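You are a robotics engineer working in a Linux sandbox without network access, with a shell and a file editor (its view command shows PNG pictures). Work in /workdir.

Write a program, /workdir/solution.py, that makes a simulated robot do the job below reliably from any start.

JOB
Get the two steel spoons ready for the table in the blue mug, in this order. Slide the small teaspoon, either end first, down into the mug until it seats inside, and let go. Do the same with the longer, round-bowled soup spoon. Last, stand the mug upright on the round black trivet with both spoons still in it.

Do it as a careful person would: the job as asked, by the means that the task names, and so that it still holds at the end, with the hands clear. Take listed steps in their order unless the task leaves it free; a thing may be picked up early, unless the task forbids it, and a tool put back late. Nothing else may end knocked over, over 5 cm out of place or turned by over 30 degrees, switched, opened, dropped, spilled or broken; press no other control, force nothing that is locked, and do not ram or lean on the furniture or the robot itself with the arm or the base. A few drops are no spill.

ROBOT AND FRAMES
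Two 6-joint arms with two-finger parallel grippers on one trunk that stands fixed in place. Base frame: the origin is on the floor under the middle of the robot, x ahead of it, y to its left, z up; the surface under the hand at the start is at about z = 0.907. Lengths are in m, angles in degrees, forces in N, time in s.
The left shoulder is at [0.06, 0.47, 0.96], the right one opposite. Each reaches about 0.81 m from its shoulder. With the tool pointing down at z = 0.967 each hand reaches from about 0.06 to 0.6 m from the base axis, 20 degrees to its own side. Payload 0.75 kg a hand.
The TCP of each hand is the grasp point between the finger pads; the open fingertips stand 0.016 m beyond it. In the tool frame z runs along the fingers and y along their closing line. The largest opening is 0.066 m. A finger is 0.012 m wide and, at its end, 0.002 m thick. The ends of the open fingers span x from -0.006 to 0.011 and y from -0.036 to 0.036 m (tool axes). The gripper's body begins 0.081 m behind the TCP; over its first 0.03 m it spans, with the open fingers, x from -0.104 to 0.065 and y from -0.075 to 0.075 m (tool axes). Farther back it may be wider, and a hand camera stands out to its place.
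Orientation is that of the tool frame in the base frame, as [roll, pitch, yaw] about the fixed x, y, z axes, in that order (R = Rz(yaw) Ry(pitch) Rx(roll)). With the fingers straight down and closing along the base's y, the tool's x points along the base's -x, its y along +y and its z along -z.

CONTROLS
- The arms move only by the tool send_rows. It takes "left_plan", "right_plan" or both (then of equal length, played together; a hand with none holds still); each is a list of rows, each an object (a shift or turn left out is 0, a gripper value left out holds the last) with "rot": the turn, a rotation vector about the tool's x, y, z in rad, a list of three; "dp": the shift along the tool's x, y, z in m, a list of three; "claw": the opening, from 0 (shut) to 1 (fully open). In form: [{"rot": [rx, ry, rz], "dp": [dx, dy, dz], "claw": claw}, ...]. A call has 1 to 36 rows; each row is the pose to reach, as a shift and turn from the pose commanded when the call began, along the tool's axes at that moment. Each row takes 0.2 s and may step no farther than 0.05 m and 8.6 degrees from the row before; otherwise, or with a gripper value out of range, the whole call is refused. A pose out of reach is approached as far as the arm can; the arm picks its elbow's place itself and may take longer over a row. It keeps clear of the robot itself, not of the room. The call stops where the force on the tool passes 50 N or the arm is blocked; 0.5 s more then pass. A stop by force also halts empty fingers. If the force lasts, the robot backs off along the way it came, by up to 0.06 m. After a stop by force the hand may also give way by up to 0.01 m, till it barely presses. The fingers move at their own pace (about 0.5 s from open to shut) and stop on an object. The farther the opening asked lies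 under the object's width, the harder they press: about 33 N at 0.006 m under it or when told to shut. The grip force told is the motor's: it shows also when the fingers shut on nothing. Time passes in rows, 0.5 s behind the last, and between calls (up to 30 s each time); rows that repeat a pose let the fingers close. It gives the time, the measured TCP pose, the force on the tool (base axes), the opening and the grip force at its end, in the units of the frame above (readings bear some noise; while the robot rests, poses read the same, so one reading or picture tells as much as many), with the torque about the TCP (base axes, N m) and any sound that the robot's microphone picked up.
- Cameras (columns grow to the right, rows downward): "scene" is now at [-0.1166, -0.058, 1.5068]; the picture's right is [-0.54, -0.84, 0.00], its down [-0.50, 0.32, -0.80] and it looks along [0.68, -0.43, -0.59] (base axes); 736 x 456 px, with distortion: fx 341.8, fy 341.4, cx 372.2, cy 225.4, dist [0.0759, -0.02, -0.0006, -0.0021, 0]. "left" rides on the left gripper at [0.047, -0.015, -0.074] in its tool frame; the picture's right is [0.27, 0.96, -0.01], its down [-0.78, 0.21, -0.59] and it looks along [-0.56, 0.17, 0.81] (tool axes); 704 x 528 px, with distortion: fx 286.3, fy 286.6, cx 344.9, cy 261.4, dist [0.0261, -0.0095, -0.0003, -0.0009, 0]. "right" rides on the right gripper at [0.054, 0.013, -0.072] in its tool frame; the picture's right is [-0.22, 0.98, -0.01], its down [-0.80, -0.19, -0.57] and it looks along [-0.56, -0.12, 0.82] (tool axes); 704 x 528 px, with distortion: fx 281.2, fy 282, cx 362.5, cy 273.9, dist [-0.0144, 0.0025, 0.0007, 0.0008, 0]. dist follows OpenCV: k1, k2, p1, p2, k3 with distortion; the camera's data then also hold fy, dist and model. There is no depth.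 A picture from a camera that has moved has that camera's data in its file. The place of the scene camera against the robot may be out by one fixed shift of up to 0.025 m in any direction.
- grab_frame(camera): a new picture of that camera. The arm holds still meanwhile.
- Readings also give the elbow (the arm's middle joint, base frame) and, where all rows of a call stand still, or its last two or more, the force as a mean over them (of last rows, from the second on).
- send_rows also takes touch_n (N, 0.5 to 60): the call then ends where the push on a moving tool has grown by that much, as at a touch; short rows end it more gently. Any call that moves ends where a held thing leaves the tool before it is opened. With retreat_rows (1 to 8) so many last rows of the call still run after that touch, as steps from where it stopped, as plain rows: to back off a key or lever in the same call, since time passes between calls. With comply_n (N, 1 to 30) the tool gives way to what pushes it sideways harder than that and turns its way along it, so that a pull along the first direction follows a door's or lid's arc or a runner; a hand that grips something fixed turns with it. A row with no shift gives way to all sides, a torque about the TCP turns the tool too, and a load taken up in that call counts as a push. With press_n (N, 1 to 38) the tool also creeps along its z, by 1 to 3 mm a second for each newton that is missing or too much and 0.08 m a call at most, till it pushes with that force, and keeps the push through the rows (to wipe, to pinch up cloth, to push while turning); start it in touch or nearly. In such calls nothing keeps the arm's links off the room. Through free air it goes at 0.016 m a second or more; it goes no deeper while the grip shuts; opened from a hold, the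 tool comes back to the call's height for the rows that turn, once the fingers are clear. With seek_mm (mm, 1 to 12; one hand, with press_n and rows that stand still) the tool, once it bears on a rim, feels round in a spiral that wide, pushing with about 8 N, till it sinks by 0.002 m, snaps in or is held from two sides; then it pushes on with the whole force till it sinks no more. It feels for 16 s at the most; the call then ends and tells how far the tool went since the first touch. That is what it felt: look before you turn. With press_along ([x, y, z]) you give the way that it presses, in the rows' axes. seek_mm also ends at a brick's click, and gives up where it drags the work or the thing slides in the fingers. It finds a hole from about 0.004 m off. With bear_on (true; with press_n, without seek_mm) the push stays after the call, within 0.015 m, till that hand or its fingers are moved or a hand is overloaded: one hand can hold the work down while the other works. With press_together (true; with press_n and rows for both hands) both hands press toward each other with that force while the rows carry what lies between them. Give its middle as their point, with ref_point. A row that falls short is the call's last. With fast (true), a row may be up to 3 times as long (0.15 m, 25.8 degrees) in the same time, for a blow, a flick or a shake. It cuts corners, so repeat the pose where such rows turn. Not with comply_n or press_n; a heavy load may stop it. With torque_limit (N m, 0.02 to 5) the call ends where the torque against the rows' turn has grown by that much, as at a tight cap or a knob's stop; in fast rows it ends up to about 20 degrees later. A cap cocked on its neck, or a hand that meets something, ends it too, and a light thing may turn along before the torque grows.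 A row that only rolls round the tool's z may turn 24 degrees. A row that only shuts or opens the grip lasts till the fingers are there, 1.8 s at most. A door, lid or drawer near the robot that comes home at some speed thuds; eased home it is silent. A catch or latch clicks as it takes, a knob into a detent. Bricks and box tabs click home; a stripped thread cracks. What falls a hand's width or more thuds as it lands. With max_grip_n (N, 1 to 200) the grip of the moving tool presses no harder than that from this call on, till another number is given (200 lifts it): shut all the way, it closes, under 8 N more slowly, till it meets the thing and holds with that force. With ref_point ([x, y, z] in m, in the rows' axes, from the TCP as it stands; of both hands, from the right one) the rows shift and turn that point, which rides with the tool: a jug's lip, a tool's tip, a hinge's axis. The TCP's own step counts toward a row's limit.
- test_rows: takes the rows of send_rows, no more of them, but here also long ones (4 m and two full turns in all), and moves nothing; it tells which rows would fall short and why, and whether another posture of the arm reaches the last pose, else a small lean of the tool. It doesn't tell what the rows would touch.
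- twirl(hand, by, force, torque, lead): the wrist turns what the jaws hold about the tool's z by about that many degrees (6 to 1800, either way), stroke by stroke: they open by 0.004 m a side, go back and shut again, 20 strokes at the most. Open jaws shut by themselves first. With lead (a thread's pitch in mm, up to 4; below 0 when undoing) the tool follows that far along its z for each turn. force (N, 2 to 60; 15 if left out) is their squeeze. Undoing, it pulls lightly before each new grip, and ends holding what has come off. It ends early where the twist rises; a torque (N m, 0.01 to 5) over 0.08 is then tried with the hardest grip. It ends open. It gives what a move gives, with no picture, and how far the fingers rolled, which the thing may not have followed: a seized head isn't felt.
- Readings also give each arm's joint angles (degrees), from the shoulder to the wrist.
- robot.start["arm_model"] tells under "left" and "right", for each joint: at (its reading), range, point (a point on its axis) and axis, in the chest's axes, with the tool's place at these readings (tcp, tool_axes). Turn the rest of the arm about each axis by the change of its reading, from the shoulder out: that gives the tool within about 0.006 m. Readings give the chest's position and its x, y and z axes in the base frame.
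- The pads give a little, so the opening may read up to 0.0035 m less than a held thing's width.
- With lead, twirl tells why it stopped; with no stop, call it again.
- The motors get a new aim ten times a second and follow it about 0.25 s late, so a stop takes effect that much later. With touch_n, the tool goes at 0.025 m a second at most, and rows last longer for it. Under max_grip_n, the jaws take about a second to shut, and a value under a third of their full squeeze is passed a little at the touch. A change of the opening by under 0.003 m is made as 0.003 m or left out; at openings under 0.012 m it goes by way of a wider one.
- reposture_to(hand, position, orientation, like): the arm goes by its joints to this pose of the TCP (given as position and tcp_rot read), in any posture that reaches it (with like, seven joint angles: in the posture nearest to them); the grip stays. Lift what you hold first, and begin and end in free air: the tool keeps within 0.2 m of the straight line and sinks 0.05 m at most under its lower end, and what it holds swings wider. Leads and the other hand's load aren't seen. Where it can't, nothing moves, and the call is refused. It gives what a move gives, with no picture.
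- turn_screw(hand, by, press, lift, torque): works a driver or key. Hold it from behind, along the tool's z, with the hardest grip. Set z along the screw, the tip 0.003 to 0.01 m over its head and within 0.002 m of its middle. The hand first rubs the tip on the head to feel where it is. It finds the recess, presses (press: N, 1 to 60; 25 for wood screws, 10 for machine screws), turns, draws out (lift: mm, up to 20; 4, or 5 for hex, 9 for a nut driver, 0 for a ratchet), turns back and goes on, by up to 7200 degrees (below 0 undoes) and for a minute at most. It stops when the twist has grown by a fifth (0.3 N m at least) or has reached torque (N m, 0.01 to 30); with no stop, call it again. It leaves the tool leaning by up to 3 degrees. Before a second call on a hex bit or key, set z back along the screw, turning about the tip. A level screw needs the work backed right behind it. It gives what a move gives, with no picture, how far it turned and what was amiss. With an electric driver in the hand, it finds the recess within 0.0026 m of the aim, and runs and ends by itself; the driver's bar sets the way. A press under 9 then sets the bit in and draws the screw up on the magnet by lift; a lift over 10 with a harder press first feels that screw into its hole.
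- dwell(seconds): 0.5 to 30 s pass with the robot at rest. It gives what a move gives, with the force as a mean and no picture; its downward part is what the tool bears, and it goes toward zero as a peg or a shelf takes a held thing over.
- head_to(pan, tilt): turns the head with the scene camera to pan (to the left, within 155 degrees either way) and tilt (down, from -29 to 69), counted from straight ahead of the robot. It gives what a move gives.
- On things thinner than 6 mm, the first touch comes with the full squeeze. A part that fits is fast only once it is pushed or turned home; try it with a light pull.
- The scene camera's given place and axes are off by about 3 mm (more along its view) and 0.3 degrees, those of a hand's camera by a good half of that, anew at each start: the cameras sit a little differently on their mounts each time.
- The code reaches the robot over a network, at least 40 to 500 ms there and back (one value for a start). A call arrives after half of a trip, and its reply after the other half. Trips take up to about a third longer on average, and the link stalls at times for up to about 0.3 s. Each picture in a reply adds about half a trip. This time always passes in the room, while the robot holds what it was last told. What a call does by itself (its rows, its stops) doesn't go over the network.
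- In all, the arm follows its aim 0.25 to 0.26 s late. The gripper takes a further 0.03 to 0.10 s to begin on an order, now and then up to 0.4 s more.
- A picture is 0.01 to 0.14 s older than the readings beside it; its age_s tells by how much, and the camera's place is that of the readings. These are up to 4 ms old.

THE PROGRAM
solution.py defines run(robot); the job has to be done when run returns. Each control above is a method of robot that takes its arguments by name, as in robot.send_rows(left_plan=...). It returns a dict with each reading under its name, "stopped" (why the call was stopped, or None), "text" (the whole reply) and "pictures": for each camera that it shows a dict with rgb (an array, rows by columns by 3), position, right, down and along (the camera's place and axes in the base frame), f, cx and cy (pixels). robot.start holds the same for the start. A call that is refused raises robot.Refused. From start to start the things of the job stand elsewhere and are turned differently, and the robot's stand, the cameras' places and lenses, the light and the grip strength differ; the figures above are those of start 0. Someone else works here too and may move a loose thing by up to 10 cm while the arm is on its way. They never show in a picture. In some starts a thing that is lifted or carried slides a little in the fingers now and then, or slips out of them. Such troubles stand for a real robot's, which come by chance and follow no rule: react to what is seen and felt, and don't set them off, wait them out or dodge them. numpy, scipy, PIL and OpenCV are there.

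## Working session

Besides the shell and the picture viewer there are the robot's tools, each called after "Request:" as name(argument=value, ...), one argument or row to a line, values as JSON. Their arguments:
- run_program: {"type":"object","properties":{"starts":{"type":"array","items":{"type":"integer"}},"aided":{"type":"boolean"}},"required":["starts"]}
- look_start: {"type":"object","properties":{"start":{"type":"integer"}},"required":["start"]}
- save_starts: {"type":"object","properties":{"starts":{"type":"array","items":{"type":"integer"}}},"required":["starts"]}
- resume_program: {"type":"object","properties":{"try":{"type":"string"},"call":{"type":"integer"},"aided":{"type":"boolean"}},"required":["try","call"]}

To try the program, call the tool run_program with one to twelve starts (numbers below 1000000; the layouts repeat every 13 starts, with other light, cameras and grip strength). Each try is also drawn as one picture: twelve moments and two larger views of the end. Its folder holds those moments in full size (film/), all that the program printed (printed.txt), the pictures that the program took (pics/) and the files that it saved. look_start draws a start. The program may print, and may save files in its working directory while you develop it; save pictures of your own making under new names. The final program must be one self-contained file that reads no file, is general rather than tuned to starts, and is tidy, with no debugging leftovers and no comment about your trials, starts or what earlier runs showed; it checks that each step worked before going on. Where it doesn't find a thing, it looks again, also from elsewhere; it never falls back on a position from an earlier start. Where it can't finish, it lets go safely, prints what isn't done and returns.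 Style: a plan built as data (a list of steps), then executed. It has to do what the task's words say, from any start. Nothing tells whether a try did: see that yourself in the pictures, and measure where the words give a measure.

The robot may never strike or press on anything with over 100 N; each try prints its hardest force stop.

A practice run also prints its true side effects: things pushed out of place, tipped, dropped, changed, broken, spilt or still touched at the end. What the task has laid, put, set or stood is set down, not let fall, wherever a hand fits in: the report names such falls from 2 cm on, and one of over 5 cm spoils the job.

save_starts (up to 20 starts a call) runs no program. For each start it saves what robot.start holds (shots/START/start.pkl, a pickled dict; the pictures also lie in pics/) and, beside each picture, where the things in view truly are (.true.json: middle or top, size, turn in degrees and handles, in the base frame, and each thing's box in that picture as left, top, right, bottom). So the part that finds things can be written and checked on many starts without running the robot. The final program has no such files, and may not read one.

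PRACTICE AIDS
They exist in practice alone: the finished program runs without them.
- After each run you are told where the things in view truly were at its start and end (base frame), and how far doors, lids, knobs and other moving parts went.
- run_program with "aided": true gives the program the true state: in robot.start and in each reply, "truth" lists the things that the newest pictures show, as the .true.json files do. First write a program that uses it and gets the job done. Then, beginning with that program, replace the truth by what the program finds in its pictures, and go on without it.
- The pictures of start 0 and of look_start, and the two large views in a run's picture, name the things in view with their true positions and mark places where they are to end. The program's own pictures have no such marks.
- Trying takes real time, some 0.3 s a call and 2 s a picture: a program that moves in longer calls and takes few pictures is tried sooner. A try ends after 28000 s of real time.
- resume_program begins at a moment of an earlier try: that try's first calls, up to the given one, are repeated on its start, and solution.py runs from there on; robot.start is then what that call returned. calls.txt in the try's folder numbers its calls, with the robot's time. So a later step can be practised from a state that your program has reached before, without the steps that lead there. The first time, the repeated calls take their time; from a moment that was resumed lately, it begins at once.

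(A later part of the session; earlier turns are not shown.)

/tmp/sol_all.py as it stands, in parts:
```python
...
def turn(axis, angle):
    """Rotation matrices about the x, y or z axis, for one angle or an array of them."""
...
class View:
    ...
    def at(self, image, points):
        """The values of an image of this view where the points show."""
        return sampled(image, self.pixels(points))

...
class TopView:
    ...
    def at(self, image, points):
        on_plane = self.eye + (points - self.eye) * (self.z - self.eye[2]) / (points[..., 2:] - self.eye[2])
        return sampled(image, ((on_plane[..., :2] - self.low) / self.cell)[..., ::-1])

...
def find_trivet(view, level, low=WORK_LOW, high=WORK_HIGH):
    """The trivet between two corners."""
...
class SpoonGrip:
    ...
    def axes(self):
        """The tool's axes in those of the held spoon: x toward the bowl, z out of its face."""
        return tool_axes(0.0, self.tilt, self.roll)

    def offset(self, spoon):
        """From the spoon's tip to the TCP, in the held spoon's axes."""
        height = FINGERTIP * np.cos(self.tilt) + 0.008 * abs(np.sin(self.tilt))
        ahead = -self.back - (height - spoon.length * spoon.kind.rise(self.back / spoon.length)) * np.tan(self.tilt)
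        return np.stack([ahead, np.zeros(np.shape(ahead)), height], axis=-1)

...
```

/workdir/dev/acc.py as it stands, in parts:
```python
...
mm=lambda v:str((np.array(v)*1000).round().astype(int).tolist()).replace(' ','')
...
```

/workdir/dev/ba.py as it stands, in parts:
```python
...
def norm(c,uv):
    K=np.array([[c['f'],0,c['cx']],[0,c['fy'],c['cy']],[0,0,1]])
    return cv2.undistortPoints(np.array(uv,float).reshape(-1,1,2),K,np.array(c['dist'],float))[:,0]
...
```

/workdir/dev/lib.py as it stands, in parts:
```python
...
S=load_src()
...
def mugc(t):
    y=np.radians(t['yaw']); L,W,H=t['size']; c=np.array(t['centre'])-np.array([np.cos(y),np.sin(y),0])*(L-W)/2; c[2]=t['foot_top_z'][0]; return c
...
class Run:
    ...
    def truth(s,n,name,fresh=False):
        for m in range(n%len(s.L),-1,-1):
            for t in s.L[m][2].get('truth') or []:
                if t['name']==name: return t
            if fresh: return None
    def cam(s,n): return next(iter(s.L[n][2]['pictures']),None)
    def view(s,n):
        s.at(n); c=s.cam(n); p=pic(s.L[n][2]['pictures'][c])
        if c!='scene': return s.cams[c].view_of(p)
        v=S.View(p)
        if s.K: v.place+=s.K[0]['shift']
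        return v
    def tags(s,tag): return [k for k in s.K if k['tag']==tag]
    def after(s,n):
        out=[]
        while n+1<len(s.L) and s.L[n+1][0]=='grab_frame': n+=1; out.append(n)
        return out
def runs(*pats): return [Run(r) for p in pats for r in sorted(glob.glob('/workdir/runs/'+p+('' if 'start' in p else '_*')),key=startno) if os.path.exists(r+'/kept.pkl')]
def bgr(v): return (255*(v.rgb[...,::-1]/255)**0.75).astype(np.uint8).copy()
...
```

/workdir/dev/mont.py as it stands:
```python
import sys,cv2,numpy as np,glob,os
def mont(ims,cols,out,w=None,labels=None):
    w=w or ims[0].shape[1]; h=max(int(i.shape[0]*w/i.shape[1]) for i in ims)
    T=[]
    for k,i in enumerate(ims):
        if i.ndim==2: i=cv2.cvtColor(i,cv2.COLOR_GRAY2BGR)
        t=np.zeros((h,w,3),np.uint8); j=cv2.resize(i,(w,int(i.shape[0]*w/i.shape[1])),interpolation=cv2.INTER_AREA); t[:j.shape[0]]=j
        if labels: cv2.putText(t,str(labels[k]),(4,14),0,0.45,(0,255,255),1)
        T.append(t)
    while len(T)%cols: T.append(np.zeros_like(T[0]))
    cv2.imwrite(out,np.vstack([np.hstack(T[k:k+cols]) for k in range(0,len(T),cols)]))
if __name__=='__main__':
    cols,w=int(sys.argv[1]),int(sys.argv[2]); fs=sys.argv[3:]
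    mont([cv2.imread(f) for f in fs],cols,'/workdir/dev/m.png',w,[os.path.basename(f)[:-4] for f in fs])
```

```bash
cd /workdir/dev; python3 - <<'E'
from lib import *
ims=[];lab=[]
for r,n in (('012_start8',241),('012_start8',85),('012_start8',127),('012_start6',92),('012_start8',189),('012_start2',232)):
    R=Run(r); ims.append(bgr(R.view(n))[:400,120:620]); lab.append(f'{r} {n}')
cv2.imwrite('m.png',np.vstack([np.hstack(ims[:3]),np.hstack(ims[3:])]))
E
cp ../solution.py /tmp/solution_dev_old.py
cat > ../solution.py <<'E'
import numpy as np
def run(robot):
    def say(tag,r):
        t=[t for t in r.get('truth') or [] if t['name']=='soup spoon']
        print(tag,round(r['clock'],1),r['right_position'],r['right_grip_width'],r['right_grip_force'],r['right_contact_force'],t and (t[0]['centre'],t[0]['yaw'],t[0]['tilt']),r['stopped'])
    say('start',robot.start)
    say('soft',robot.send_rows(right_plan=[{'claw':0}]*8,max_grip_n=5))
    robot.grab_frame(camera='right')
    say('mid',robot.send_rows(right_plan=[{'claw':0}]*4,max_grip_n=14))
    say('full',robot.send_rows(right_plan=[{'claw':0}]*4,max_grip_n=200))
    say('lift',robot.send_rows(right_plan=[{'dp':[0,0,-0.005*k]} for k in range(1,9)]))
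    robot.grab_frame(camera='right')
    say('wait',robot.dwell(seconds=5))
E
```

```text
(no output)
```

View /workdir/dev/m.png

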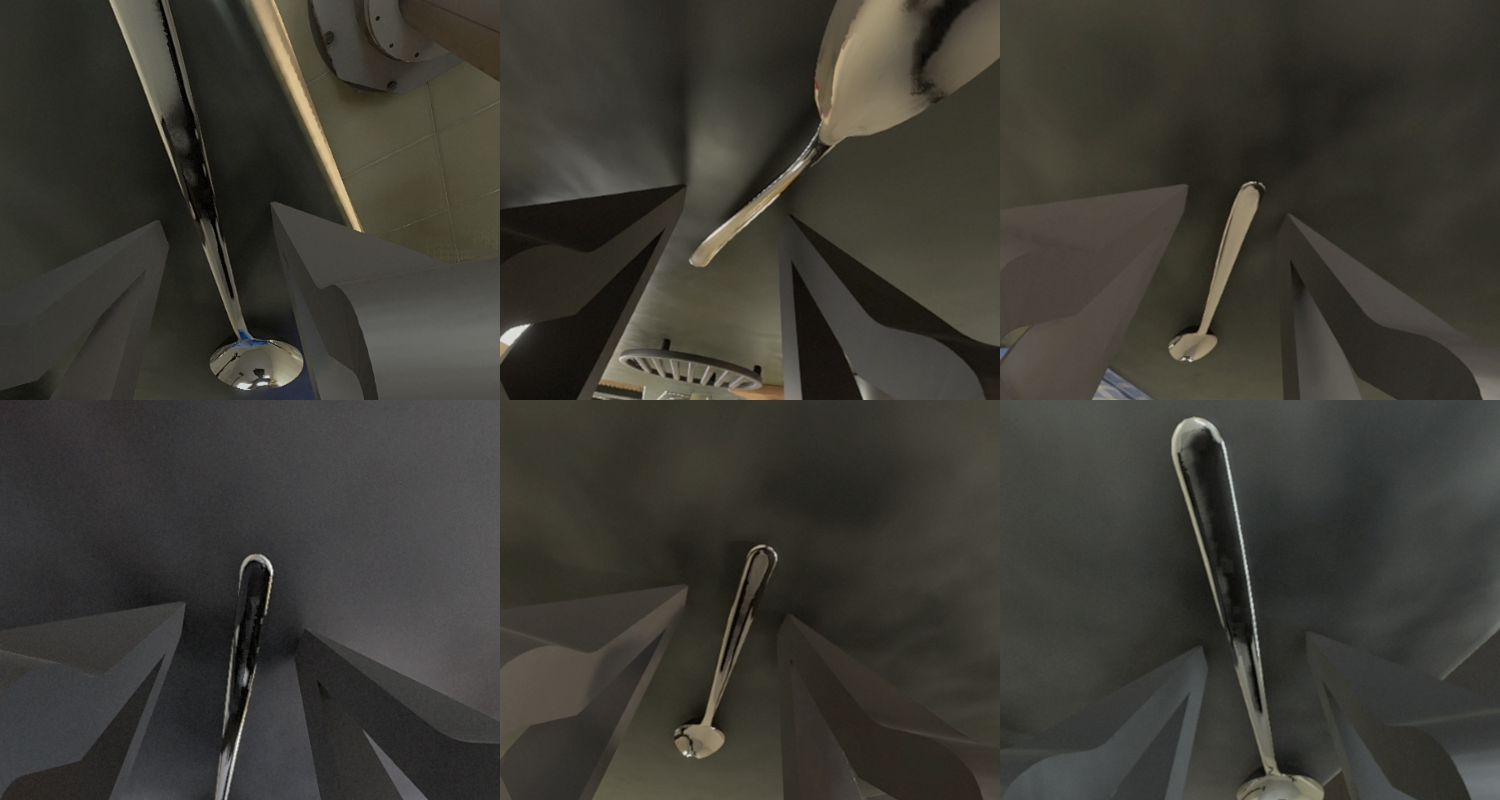

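Request:
resume_program(
  try="012_start8",
  call=241,
  aided=true,
)

```text
start 8: the program ran to its end; ended at 376 s after 7 calls; force stops 0; side effects: soup spoon is still touched; picture: runs/013_start8/film.png
truly, at the start (base frame, m): teaspoon middle [0.551, 0.129, 0.917], turned 83.0 degrees; mug middle [0.406, 0.001, 0.959], turned -112.0 degrees; soup spoon middle [0.346, -0.188, 0.919], turned 73.0 degrees; trivet middle [0.597, -0.179, 0.919], turned -79.0 degrees
truly, at the end (base frame, m): teaspoon middle [0.42, 0.017, 0.974], turned 166.0 degrees; mug middle [0.407, 0.002, 0.959], turned -110.0 degrees; soup spoon middle [0.345, -0.202, 0.944], turned 60.0 degrees; trivet middle [0.597, -0.179, 0.919], turned -79.0 degrees; top drawer unit drawer middle [0.537, -0.391, 0.779], slid to 0.0 (shut 0.0, open 0.504); second drawer unit drawer middle [0.537, -0.391, 0.635], slid to 0.0 (shut 0.0, open 0.504); lemon middle [0.77, -0.277, 0.952], turned -17.0 degrees
truly, parts that move: dial turns from 0 (shut) to 355 (open) degrees: 0 at the start, 0 to 0 on the way, 0 at the end; right crockery cupboard door turns from 0 (shut) to 108 (open) degrees: 0 at the start, 0 to 0 on the way, 0 at the end; top drawer unit drawer slides from 0 (shut) to 504 (open) mm: 0 at the start, 0 to 0 on the way, 0 at the end; second drawer unit drawer slides from 0 (shut) to 504 (open) mm: 0 at the start, 0 to 0 on the way, 0 at the end
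start 357.1 [0.3406, -0.1988, 0.9301] 0.0362 0.6 [-2.5, -4.6, 11.1] ([0.346, -0.188, 0.919], 73.0, 0) None
soft 364.2 [0.3369, -0.1969, 0.9296] 0.0227 3.9 [-1.2, 0.8, 16.6] ([0.346, -0.188, 0.919], 73.0, 0) None
mid 366.0 [0.3367, -0.1959, 0.9297] 0.0 9.9 [-8.5, -4.5, 7.9] ([0.345, -0.189, 0.926], 61.0, 85) None
full 367.4 [0.3367, -0.1959, 0.9297] 0.0 9.6 [-10.3, -3.3, 6.5] ([0.345, -0.189, 0.926], 61.0, 85) None
lift 369.6 [0.3357, -0.2081, 0.9478] 0.0 9.3 [-0.7, 0.4, -10.7] ([0.345, -0.202, 0.943], 60.0, 84) None
wait 375.4 [0.3359, -0.2081, 0.948] 0.0 9.0 [-0.6, 1.4, -10.7] ([0.345, -0.202, 0.944], 60.0, 84) None
```

```bash
cd /workdir; cat > solution.py <<'E'
import numpy as np
def run(robot):
    s=robot.start; h='left' if s['left_position'][2]<s['right_position'][2] else 'right'
    def say(tag,r):
        t=sorted([t for t in r.get('truth') or [] if 'spoon' in t['name']],key=lambda t:np.linalg.norm(np.array(t['centre'])-r[h+'_position']))
        print(tag,round(r['clock'],1),r[h+'_position'],r[h+'_grip_width'],r[h+'_grip_force'],r[h+'_contact_force'],t and (t[0]['centre'],t[0]['yaw'],t[0]['tilt']),r['stopped']); return r
    def go(rows,**k): return robot.send_rows(**{h+'_plan':rows},**k)
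    r=say('start',s)
    while r[h+'_position'][2]<s[h+'_position'][2]+0.0004:
        r=say('up',go([{'dp':[0,0,-0.002]}]))
    say('shut',go([{'claw':0}]*3))
    say('lift',go([{'dp':[0,0,-0.005*k]} for k in range(1,9)]))
    say('wait',robot.dwell(seconds=5))
E
```

```text
(no output)
```

Request:
resume_program(
  try="012_start8",
  call=241,
  aided=true,
)

```text
start 8: the program ran to its end; ended at 372 s after 10 calls; force stops 0; side effects: soup spoon is still touched; picture: runs/014_start8/film.png
truly, at the start (base frame, m): teaspoon middle [0.551, 0.129, 0.917], turned 83.0 degrees; mug middle [0.406, 0.001, 0.959], turned -112.0 degrees; soup spoon middle [0.346, -0.188, 0.919], turned 73.0 degrees; trivet middle [0.597, -0.179, 0.919], turned -79.0 degrees
truly, at the end (base frame, m): teaspoon middle [0.42, 0.017, 0.974], turned 166.0 degrees; mug middle [0.407, 0.002, 0.959], turned -110.0 degrees; soup spoon middle [0.343, -0.195, 0.948], turned 70.0 degrees; trivet middle [0.597, -0.179, 0.919], turned -79.0 degrees; top drawer unit drawer middle [0.537, -0.391, 0.779], slid to 0.0 (shut 0.0, open 0.504); second drawer unit drawer middle [0.537, -0.391, 0.635], slid to 0.0 (shut 0.0, open 0.504); lemon middle [0.77, -0.277, 0.952], turned -17.0 degrees
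truly, parts that move: top drawer unit drawer slides from 0 (shut) to 504 (open) mm: 0 at the start, 0 to 0 on the way, 0 at the end; second drawer unit drawer slides from 0 (shut) to 504 (open) mm: 0 at the start, 0 to 0 on the way, 0 at the end; dial turns from 0 (shut) to 355 (open) degrees: 0 at the start, 0 to 0 on the way, 0 at the end
start 357.1 [0.3407, -0.1988, 0.9299] 0.0362 1.1 [-4.4, -5.2, 12.0] ([0.346, -0.188, 0.919], 73.0, 0) None
up 358.0 [0.3404, -0.1988, 0.9299] 0.0358 0.0 [-7.5, -5.6, 4.7] ([0.346, -0.188, 0.919], 73.0, 0) None
up 358.8 [0.3402, -0.199, 0.93] 0.0356 0.0 [-6.0, -4.5, 1.3] ([0.346, -0.188, 0.919], 73.0, 0) None
up 359.6 [0.3389, -0.2, 0.9299] 0.0358 0.1 [-5.9, -4.1, -0.6] ([0.346, -0.188, 0.919], 73.0, 0) None
up 360.5 [0.3385, -0.2003, 0.9298] 0.0358 0.0 [-4.6, -3.6, -1.0] ([0.346, -0.188, 0.919], 73.0, 0) None
up 361.3 [0.3375, -0.2012, 0.9298] 0.0358 0.1 [-4.8, -3.0, -3.1] ([0.346, -0.188, 0.919], 73.0, 0) None
up 362.1 [0.3363, -0.2021, 0.9299] 0.036 0.0 [-6.3, -4.1, -6.3] ([0.346, -0.188, 0.919], 73.0, 0) None
up 362.9 [0.3358, -0.2026, 0.9304] 0.036 0.1 [-6.6, -4.7, -6.5] ([0.346, -0.188, 0.919], 73.0, 0) None
shut 364.4 [0.3355, -0.2033, 0.9308] 0.007 27.3 [-7.3, -4.2, 0.9] ([0.343, -0.187, 0.919], 71.0, 5) None
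lift 366.6 [0.3352, -0.2107, 0.9618] 0.007 28.3 [-0.5, 1.7, -10.5] ([0.343, -0.195, 0.948], 70.0, 6) None
wait 372.2 [0.3351, -0.2107, 0.9619] 0.007 27.8 [0.2, 1.9, -11.6] ([0.343, -0.195, 0.948], 70.0, 6) None
```

Request:
resume_program(
  try="012_start6",
  call=92,
  aided=true,
)

```text
start 6: the program ran to its end; ended at 173 s after 8 calls; force stops 0; side effects: teaspoon is still touched; picture: runs/015_start6/film.png
truly, at the start (base frame, m): teaspoon middle [0.558, 0.144, 0.91], turned -142.0 degrees; mug middle [0.383, 0.115, 0.948], turned 88.0 degrees; soup spoon middle [0.492, -0.194, 0.912], turned 82.0 degrees; trivet middle [0.646, -0.083, 0.912], turned 0.0 degrees
truly, at the end (base frame, m): teaspoon middle [0.545, 0.211, 0.944], turned -139.0 degrees; mug middle [0.383, 0.115, 0.948], turned 88.0 degrees; soup spoon middle [0.492, -0.194, 0.912], turned 82.0 degrees; trivet middle [0.646, -0.083, 0.912], turned 0.0 degrees; spice jar middle [0.6, 0.346, 0.953], turned 93.0 degrees; lid middle [0.6, 0.346, 0.998], turned 93.0 degrees; tumbler middle [0.794, 0.353, 0.946], turned -123.0 degrees; dial middle [0.762, 0.049, 0.955], turned to 0.0 degrees (shut 0.0, open 355.0); kitchen timer middle [0.762, 0.049, 0.922], turned -103.0 degrees; tea towel middle [0.733, 0.547, 0.906], its own corners [[0.549, 0.631, 0.904], [0.552, 0.627, 0.906], [0.558, 0.629, 0.907], [0.563, 0.63, 0.909]], 27% lying open; lemon juicer middle [0.9, 0.092, 0.941], turned -111.0 degrees; water jug middle [1.005, 0.212, 1.003], turned 87.0 degrees
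truly, parts that move: dial turns from 0 (shut) to 355 (open) degrees: 0 at the start, 0 to 0 on the way, 0 at the end
start 159.9 [0.5846, 0.2419, 0.9202] 0.0359 0.0 [-24.3, 13.2, 0.3] ([0.552, 0.214, 0.91], -140.0, 18) None
up 160.7 [0.5845, 0.242, 0.9202] 0.0357 0.0 [-24.1, 11.3, -1.4] ([0.552, 0.214, 0.91], -140.0, 18) None
up 161.4 [0.5844, 0.242, 0.9202] 0.0357 0.0 [-13.0, 7.3, 0.8] ([0.552, 0.214, 0.91], -140.0, 18) None
up 162.2 [0.5834, 0.2428, 0.92] 0.0361 0.2 [-26.0, 14.3, -4.0] ([0.552, 0.214, 0.91], -140.0, 18) None
up 162.9 [0.5834, 0.2428, 0.9201] 0.0361 0.2 [-26.6, 13.1, -4.4] ([0.552, 0.214, 0.91], -140.0, 18) None
up 163.7 [0.5825, 0.243, 0.9206] 0.0359 0.0 [-25.8, 14.4, -4.9] ([0.552, 0.214, 0.91], -140.0, 18) None
shut 165.1 [0.5828, 0.2426, 0.921] 0.0069 33.0 [-6.6, 3.7, 5.7] ([0.55, 0.217, 0.911], -139.0, 26) None
lift 167.2 [0.5777, 0.2371, 0.9539] 0.0067 32.8 [-20.5, 11.7, -7.5] ([0.545, 0.211, 0.944], -139.0, 27) None
wait 172.8 [0.5777, 0.2371, 0.9541] 0.0067 33.1 [-20.7, 10.2, -7.8] ([0.545, 0.211, 0.944], -139.0, 27) None
```

```bash
cd /workdir; python3 - <<'E'
s=open('solution.py').read()
s=s.replace("""    say('shut',go([{'claw':0}]*3))
""","""    say('soft',go([{'claw':0}]*3,max_grip_n=6))
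    say('full',go([{'claw':0}]*3,max_grip_n=200))
""")
open('solution.py','w').write(s)
E
```

```text
(no output)
```

Request:
resume_program(
  try="012_start6",
  call=92,
  aided=true,
)

```text
start 6: the program ran to its end; ended at 175 s after 9 calls; force stops 0; side effects: the hand isn't clear of teaspoon; picture: runs/016_start6/film.png
truly, at the start (base frame, m): teaspoon middle [0.558, 0.144, 0.91], turned -142.0 degrees; mug middle [0.383, 0.115, 0.948], turned 88.0 degrees; soup spoon middle [0.492, -0.194, 0.912], turned 82.0 degrees; trivet middle [0.646, -0.083, 0.912], turned 0.0 degrees
truly, at the end (base frame, m): teaspoon middle [0.552, 0.213, 0.91], turned -136.0 degrees; mug middle [0.383, 0.115, 0.948], turned 88.0 degrees; soup spoon middle [0.492, -0.194, 0.912], turned 82.0 degrees; trivet middle [0.646, -0.083, 0.912], turned 0.0 degrees; spice jar middle [0.6, 0.346, 0.953], turned 93.0 degrees; lid middle [0.6, 0.346, 0.998], turned 93.0 degrees; tumbler middle [0.794, 0.353, 0.946], turned -123.0 degrees; kitchen timer middle [0.762, 0.049, 0.922], turned -103.0 degrees; dial middle [0.762, 0.049, 0.955], turned to 0.0 degrees (shut 0.0, open 355.0); tea towel middle [0.733, 0.547, 0.906], its own corners [[0.549, 0.631, 0.904], [0.552, 0.627, 0.906], [0.558, 0.629, 0.907], [0.563, 0.63, 0.909]], 27% lying open; lemon juicer middle [0.9, 0.092, 0.941], turned -111.0 degrees; water jug middle [1.005, 0.212, 1.003], turned 87.0 degrees
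truly, parts that move: dial turns from 0 (shut) to 355 (open) degrees: 0 at the start, 0 to 0 on the way, 0 at the end
start 159.9 [0.5847, 0.2418, 0.9201] 0.0359 0.0 [-24.4, 11.6, 0.9] ([0.552, 0.214, 0.91], -140.0, 18) None
up 160.7 [0.5846, 0.2419, 0.9201] 0.0357 0.0 [-23.6, 12.3, -0.9] ([0.552, 0.214, 0.91], -140.0, 18) None
up 161.4 [0.5845, 0.2419, 0.9201] 0.0357 0.0 [-13.4, 6.5, -0.2] ([0.552, 0.214, 0.91], -140.0, 18) None
up 162.2 [0.5833, 0.2428, 0.92] 0.0361 0.0 [-25.3, 14.1, -4.2] ([0.552, 0.214, 0.91], -140.0, 18) None
up 162.9 [0.5833, 0.2428, 0.9201] 0.0361 0.4 [-27.6, 13.0, -4.0] ([0.552, 0.214, 0.91], -140.0, 18) None
up 163.7 [0.5826, 0.2431, 0.9205] 0.0359 0.1 [-27.0, 13.2, -4.7] ([0.552, 0.214, 0.91], -140.0, 18) None
soft 166.7 [0.583, 0.2427, 0.9206] 0.008 6.3 [2.2, -1.5, 4.9] ([0.549, 0.218, 0.911], -142.0, 20) None
full 167.8 [0.583, 0.2427, 0.9206] 0.008 6.2 [3.3, -1.7, 4.8] ([0.549, 0.218, 0.911], -142.0, 20) None
lift 169.7 [0.5794, 0.2403, 0.9374] 0.0 18.8 [0.7, -1.3, 1.2] ([0.552, 0.213, 0.91], -136.0, 13) stopped in row 5 (left hand): the held thing left the tool; the commanded pose is now the measured one
wait 175.3 [0.5794, 0.2403, 0.9373] 0.0 19.3 [4.8, -3.6, 2.9] ([0.552, 0.213, 0.91], -136.0, 13) None
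```

Request:
resume_program(
  try="012_start8",
  call=127,
  aided=true,
)

```text
start 8: the program ran to its end; ended at 215 s after 9 calls; force stops 0; side effects: none; picture: runs/017_start8/film.png
truly, at the start (base frame, m): teaspoon middle [0.551, 0.129, 0.917], turned 83.0 degrees; mug middle [0.406, 0.001, 0.959], turned -112.0 degrees; soup spoon middle [0.346, -0.188, 0.919], turned 73.0 degrees; trivet middle [0.597, -0.179, 0.919], turned -79.0 degrees
truly, at the end (base frame, m): teaspoon middle [0.456, 0.223, 0.917], turned 66.0 degrees; mug middle [0.406, 0.001, 0.959], turned -112.0 degrees; soup spoon middle [0.346, -0.188, 0.919], turned 73.0 degrees; trivet middle [0.597, -0.179, 0.919], turned -79.0 degrees; tumbler middle [0.716, 0.209, 0.958], turned -86.0 degrees; tea towel middle [0.721, 0.425, 0.912], its own corners [[0.541, 0.517, 0.911], [0.543, 0.513, 0.912], [0.55, 0.515, 0.914], [0.555, 0.515, 0.916]], 27% lying open; tumbler middle [0.829, 0.232, 0.958], turned -96.0 degrees; dial middle [0.766, -0.062, 0.96], turned to 0.0 degrees (shut 0.0, open 355.0); kitchen timer middle [0.766, -0.062, 0.928], turned -26.0 degrees
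truly, parts that move: dial turns from 0 (shut) to 355 (open) degrees: 0 at the start, 0 to 0 on the way, 0 at the end; right crockery cupboard door turns from 0 (shut) to 108 (open) degrees: 0 at the start, 0 to 0 on the way, 0 at the end
start 198.7 [0.4414, 0.1772, 0.9282] 0.0356 0.0 [-2.8, 0.4, 8.4] ([0.456, 0.223, 0.917], 64.0, 13) None
up 199.6 [0.4413, 0.1773, 0.9282] 0.0353 0.1 [-4.0, 4.4, 6.3] ([0.456, 0.223, 0.917], 64.0, 13) None
up 200.4 [0.4405, 0.1778, 0.9284] 0.0353 0.0 [-13.0, 11.4, -1.6] ([0.456, 0.223, 0.917], 64.0, 13) None
up 201.3 [0.4401, 0.1783, 0.9281] 0.0355 0.1 [-10.4, 10.3, -1.0] ([0.456, 0.223, 0.917], 64.0, 13) None
up 202.1 [0.4391, 0.1792, 0.9285] 0.0356 0.1 [-14.7, 14.1, -3.6] ([0.456, 0.223, 0.917], 64.0, 13) None
up 202.9 [0.4387, 0.1796, 0.929] 0.0356 0.1 [-14.3, 13.7, -4.1] ([0.456, 0.223, 0.917], 64.0, 13) None
soft 206.2 [0.4387, 0.1781, 0.9309] 0.0 9.1 [-16.2, 15.1, -3.6] ([0.456, 0.223, 0.917], 66.0, 5) None
full 207.4 [0.4387, 0.1781, 0.9309] 0.0 9.1 [-15.4, 13.6, -4.0] ([0.456, 0.223, 0.917], 66.0, 5) None
lift 209.6 [0.4352, 0.1718, 0.959] 0.0 9.1 [-8.3, 9.0, -7.3] ([0.456, 0.223, 0.917], 66.0, 5) None
wait 215.2 [0.4353, 0.1717, 0.9595] 0.0 8.8 [-8.2, 7.9, -6.7] ([0.456, 0.223, 0.917], 66.0, 5) None
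```

```bash
cd /workdir/dev; python3 acc.py 012 2>&1 | sed -E 's/ lat.*F[0-9]+//; s/\| seated.*//' | grep -E '^start|over' | cut -c1-120; cat > t_tri.py <<'E'
from lib import *
import time
for R in runs(*sys.argv[1:]):
    line=R.name[9:]
    for k in R.tags('lifted')[-1:]+R.tags('above')[-1:]+R.tags('observe')[-1:]:
        n=k['n']; sc=k['scene']; line+=' |'
        for m in ((n-2,n-1,n) if k['tag']=='observe' else R.after(n)[:2]):
            t0=time.time(); t=R.truth(m,'trivet'); tr=S.find_trivet(R.view(m),sc.level,sc.trivet.top[:2]-0.12,sc.trivet.top[:2]+0.12)
            line+=f" {R.cam(m)[0]}"+(f"{tr.likeness:.2f}{((tr.top-t['centre'])[:2]*1000).round().astype(int).tolist()}".replace(' ','') if tr else '-')
    print(line,round(time.time()-t0,1))
E
python3 t_tri.py 012
```

```text
start0    mug[-3,-2,0] h7 triv[-6,1] s[-3,-2] l[-5,-4] r[-4,-1]
      84 r tea | over [-1,2,2] low18 bel112/134 t10 tilt68(68) w7.7 
      127 r sou | over [-279,-19,-183] low-93 bel114/180 t10 tilt4(68) w16.7 
start1    mug[-8,-7,3] h-4 triv[-12,-6] s[-8,-7] l[-8,-6] r[-5,-10]
      127 l tea | over [9,-3,0] low13 bel121/144 t20 tilt68(68) w8.3 
      181 r sou | over [-2,-7,3] low21 bel118/187 t0 tilt75(75) w8.1 
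start2    mug[-2,-3,-1] h3 triv[-4,-4] s[-2,-3] l[-3,-2] r[0,-4]
      182 l tea | over [3,-3,1] low16 bel120/148 t0 tilt70(68) w8.0 
      258 r sou | over [-1,4,14] low35 bel129/190 t10 tilt76(75) w8.0 
start3    mug[4,1,-1] h5 triv[-4,-2] s[4,1] l[4,3] r[-3,-6]
      139 l tea | over [0,-1,1] low19 bel106/140 t10 tilt66(68) w7.0 
      197 r sou | over [11,1,4] low25 bel121/183 t10 tilt76(75) w7.6 
start4    mug[-6,1,4] h7 triv[-5,3] s[-6,1] l[-7,5] r[-5,0]
      118 l tea | over [-2,1,0] low30 bel111/136 t0 tilt82(82) w7.3 
      166 r sou | over [3,-2,10] low32 bel118/175 t0 tilt75(75) w7.0 
start5    mug[-3,-4,-1] h6 triv[-5,-2] s[-4,-4] l[-4,-3] r[-5,-2]
      138 r sou | over [3,2,20] low28 bel123/177 t10 tilt68(68) w7.8 
start6    mug[6,0,2] h-3 triv[-5,2] s[6,0] l[4,3] r[-6,2]
      93 l tea | over [-5,-1,6] low24 bel118/144 t-10 tilt99(68) w1.5 
      139 r sou | over [3,-13,5] low22 bel114/180 t10 tilt75(75) w7.6 
start7    mug[0,1,1] h0 triv[-1,-1] s[0,1] l[1,1] r[1,0]
      92 l tea | over [-4,1,-7] low2 bel105/127 t0 tilt70(68) w7.5 
      134 r sou | over [9,0,8] low28 bel126/183 t10 tilt68(68) w7.9 
start8    mug[6,0,2] h-3 triv[-1,3] s[6,0] l[3,2] r[-4,5]
      190 l tea | over [2,1,7] low25 bel113/141 t10 tilt67(68) w7.2 
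start11   mug[-1,-1,-2] h-4 triv[0,-1] s[-1,-1] l[-4,-1] r[3,1]
      127 l tea | over [1,0,6] low23 bel117/147 t0 tilt82(82) w8.2 
      177 r sou | over [2,0,16] low30 bel132/193 t10 tilt70(68) w8.4 
start12   mug[-6,-2,2] h3 triv[-2,-4] s[-6,-2] l[-7,-2] r[4,-1]
      137 l tea | over [4,-2,4] low20 bel105/132 t10 tilt70(68) w6.5 
0 | s- l0.49[16,-24] | s0.49[-6,-2] l0.42[-1,-14] | s0.37[-6,-2] l0.40[-1,-14] r- 0.2
1 | s- l0.43[-7,-23] | s0.56[-4,-3] l0.57[-7,-23] | s0.44[-2,-3] l0.46[-4,-23] r0.50[-4,-3] 0.2
2 | s- l- | s0.37[0,-4] l- | s0.44[0,-4] l- r0.67[-5,-4] 0.2
3 | s- l0.61[1,-2] | s0.45[4,0] l0.54[1,0] | s- l0.40[1,0] r0.43[-6,-5] 0.2
4 | s- l0.45[-7,3] | s0.48[-2,1] l- | s0.39[-1,3] l- r0.47[-1,3] 0.2
5 | s- l- | s0.47[-3,-2] l0.44[-3,-2] | s0.38[-3,-2] l0.38[-3,-7] r0.45[-5,-2] 0.2
6 | s0.76[5,2] l0.78[3,7] | s0.42[4,1] l0.52[1,6] | s- l0.40[1,4] r0.42[-6,1] 0.2
7 | s- l0.55[-4,-3] | s0.37[-6,-1] l0.38[-4,-1] | s- l0.37[-1,-1] r0.39[-4,-3] 0.2
8 | s- l0.42[-1,8] | s0.42[1,4] l0.48[-1,9] | s- l0.38[-1,11] r0.44[-6,1] 0.2
11 | s- l0.69[-5,-1] | s0.42[-3,-1] l0.54[-5,-1] | s0.37[-3,-1] l0.45[-3,-4] r- 0.2
12 | s- l0.47[-4,-4] | s0.47[-9,1] l0.54[-7,-4] | s0.38[-9,1] l0.45[-7,-4] r0.46[1,-4] 0.2
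```

```bash
cd /workdir/dev; python3 - <<'E'
from acc import *
for R in runs('012'):
    for k in R.tags('over'):
        n=k['n']; sp,g,lean,sl=k['more']; t=R.truth(n,sp.kind.name); tm=R.truth(n,'mug'); p,rot=R.at(n).arms[g.hand].pose
        o=[o for o in R.tags('observe') if o['n']<n][-1]['more'][0]
        bel=p+rot@g.axes.T@(np.array([-sp.length/2,0,0.05*sp.length])-g.offset(sp))
        print(R.name[9:],g.hand[0],*[mm((((np.array(t['centre'])-mugc(tm))-(bel-m.foot))@S.turn('z',lean))[:2]) for m in (o['scene'],o[g.hand])],end=' | ')
E
grep -h "watch\|follow" ../runs/012_*/notes.txt | grep -c None;  grep -h "watch" ../runs/012_*/notes.txt | cut -c1-90
```

```text
0 r [-1,2] [0,3] | 0 r [-279,-19] [-276,-14] | 1 l [9,-3] [6,-3] | 1 r [-2,-7] [0,-7] | 2 l [3,-3] [2,-1] | 2 r [-1,4] [0,2] | 3 l [0,-1] [0,-1] | 3 r [11,1] [2,-3] | 4 l [-2,1] [-3,4] | 4 r [3,-2] [5,0] | 5 r [3,2] [4,4] | 6 l [-5,-1] [-5,2] | 6 r [3,-13] [5,1] | 7 l [-4,1] [-3,1] | 7 r [9,0] [9,0] | 8 l [2,1] [-1,0] | 11 l [1,0] [-1,-5] | 11 r [2,0] [6,2] | 12 l [4,-2] [1,-5] | 0
90 watch [([ 0.003, -0.001 ,  0.    ]), ([ 0., -0.,  0.])]
132 watch [([-0.001,  0.000,  0.    ]), ([-0.000, -0.    ,  0.    ])]
133 watch [([ 0.001,  0.000, -0.    ]), ([-0.000, -0.    , -0.    ])]
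186 watch [([ 0.004,  0.000, -0.    ]), ([0.000, 0.    , 0.    ])]
131 watch [([-0.001,  0.000,  0.    ]), ([-0.000, -0.    , -0.    ])]
183 watch [([ 0.000, -0.    ,  0.    ]), ([-0.000,  0.000,  0.    ])]
142 watch [([-0.000, -0.000, -0.    ]), ([-0.000, -0.000,  0.    ])]
188 watch [([ 0.000,  0.    , -0.    ]), ([ 0.,  0., -0.])]
264 watch [([ 0.000, -0.    , -0.    ]), ([ 0.000, -0.000,  0.    ])]
145 watch [([ 0.001, -0.000,  0.    ]), ([ 0., -0.,  0.])]
203 watch [([-0.001,  0.000, -0.    ]), ([-0.    , -0.000,  0.    ])]
124 watch [([-0.000, -0.000,  0.    ])]
172 watch [([-0.001,  0.000,  0.    ]), ([ 0.    , -0.000,  0.    ])]
144 watch [([ 0.002, -0.000,  0.    ]), ([-0.    , -0.000,  0.    ])]
98 watch [([ 0.002,  0.001 , -0.    ]), ([-0.000,  0.000,  0.    ])]
145 watch [([ 0., -0.,  0.]), ([0.000, 0.    , 0.    ])]
97 watch [([ 0.001 , -0.000, -0.    ]), ([-0.    , -0.000,  0.    ])]
139 watch [([-0.002,  0.000, -0.    ]), ([-0.001 ,  0.000,  0.    ])]
195 watch [([-0.000, -0.000, -0.    ]), ([ 0.000, -0.    ,  0.    ])]
```

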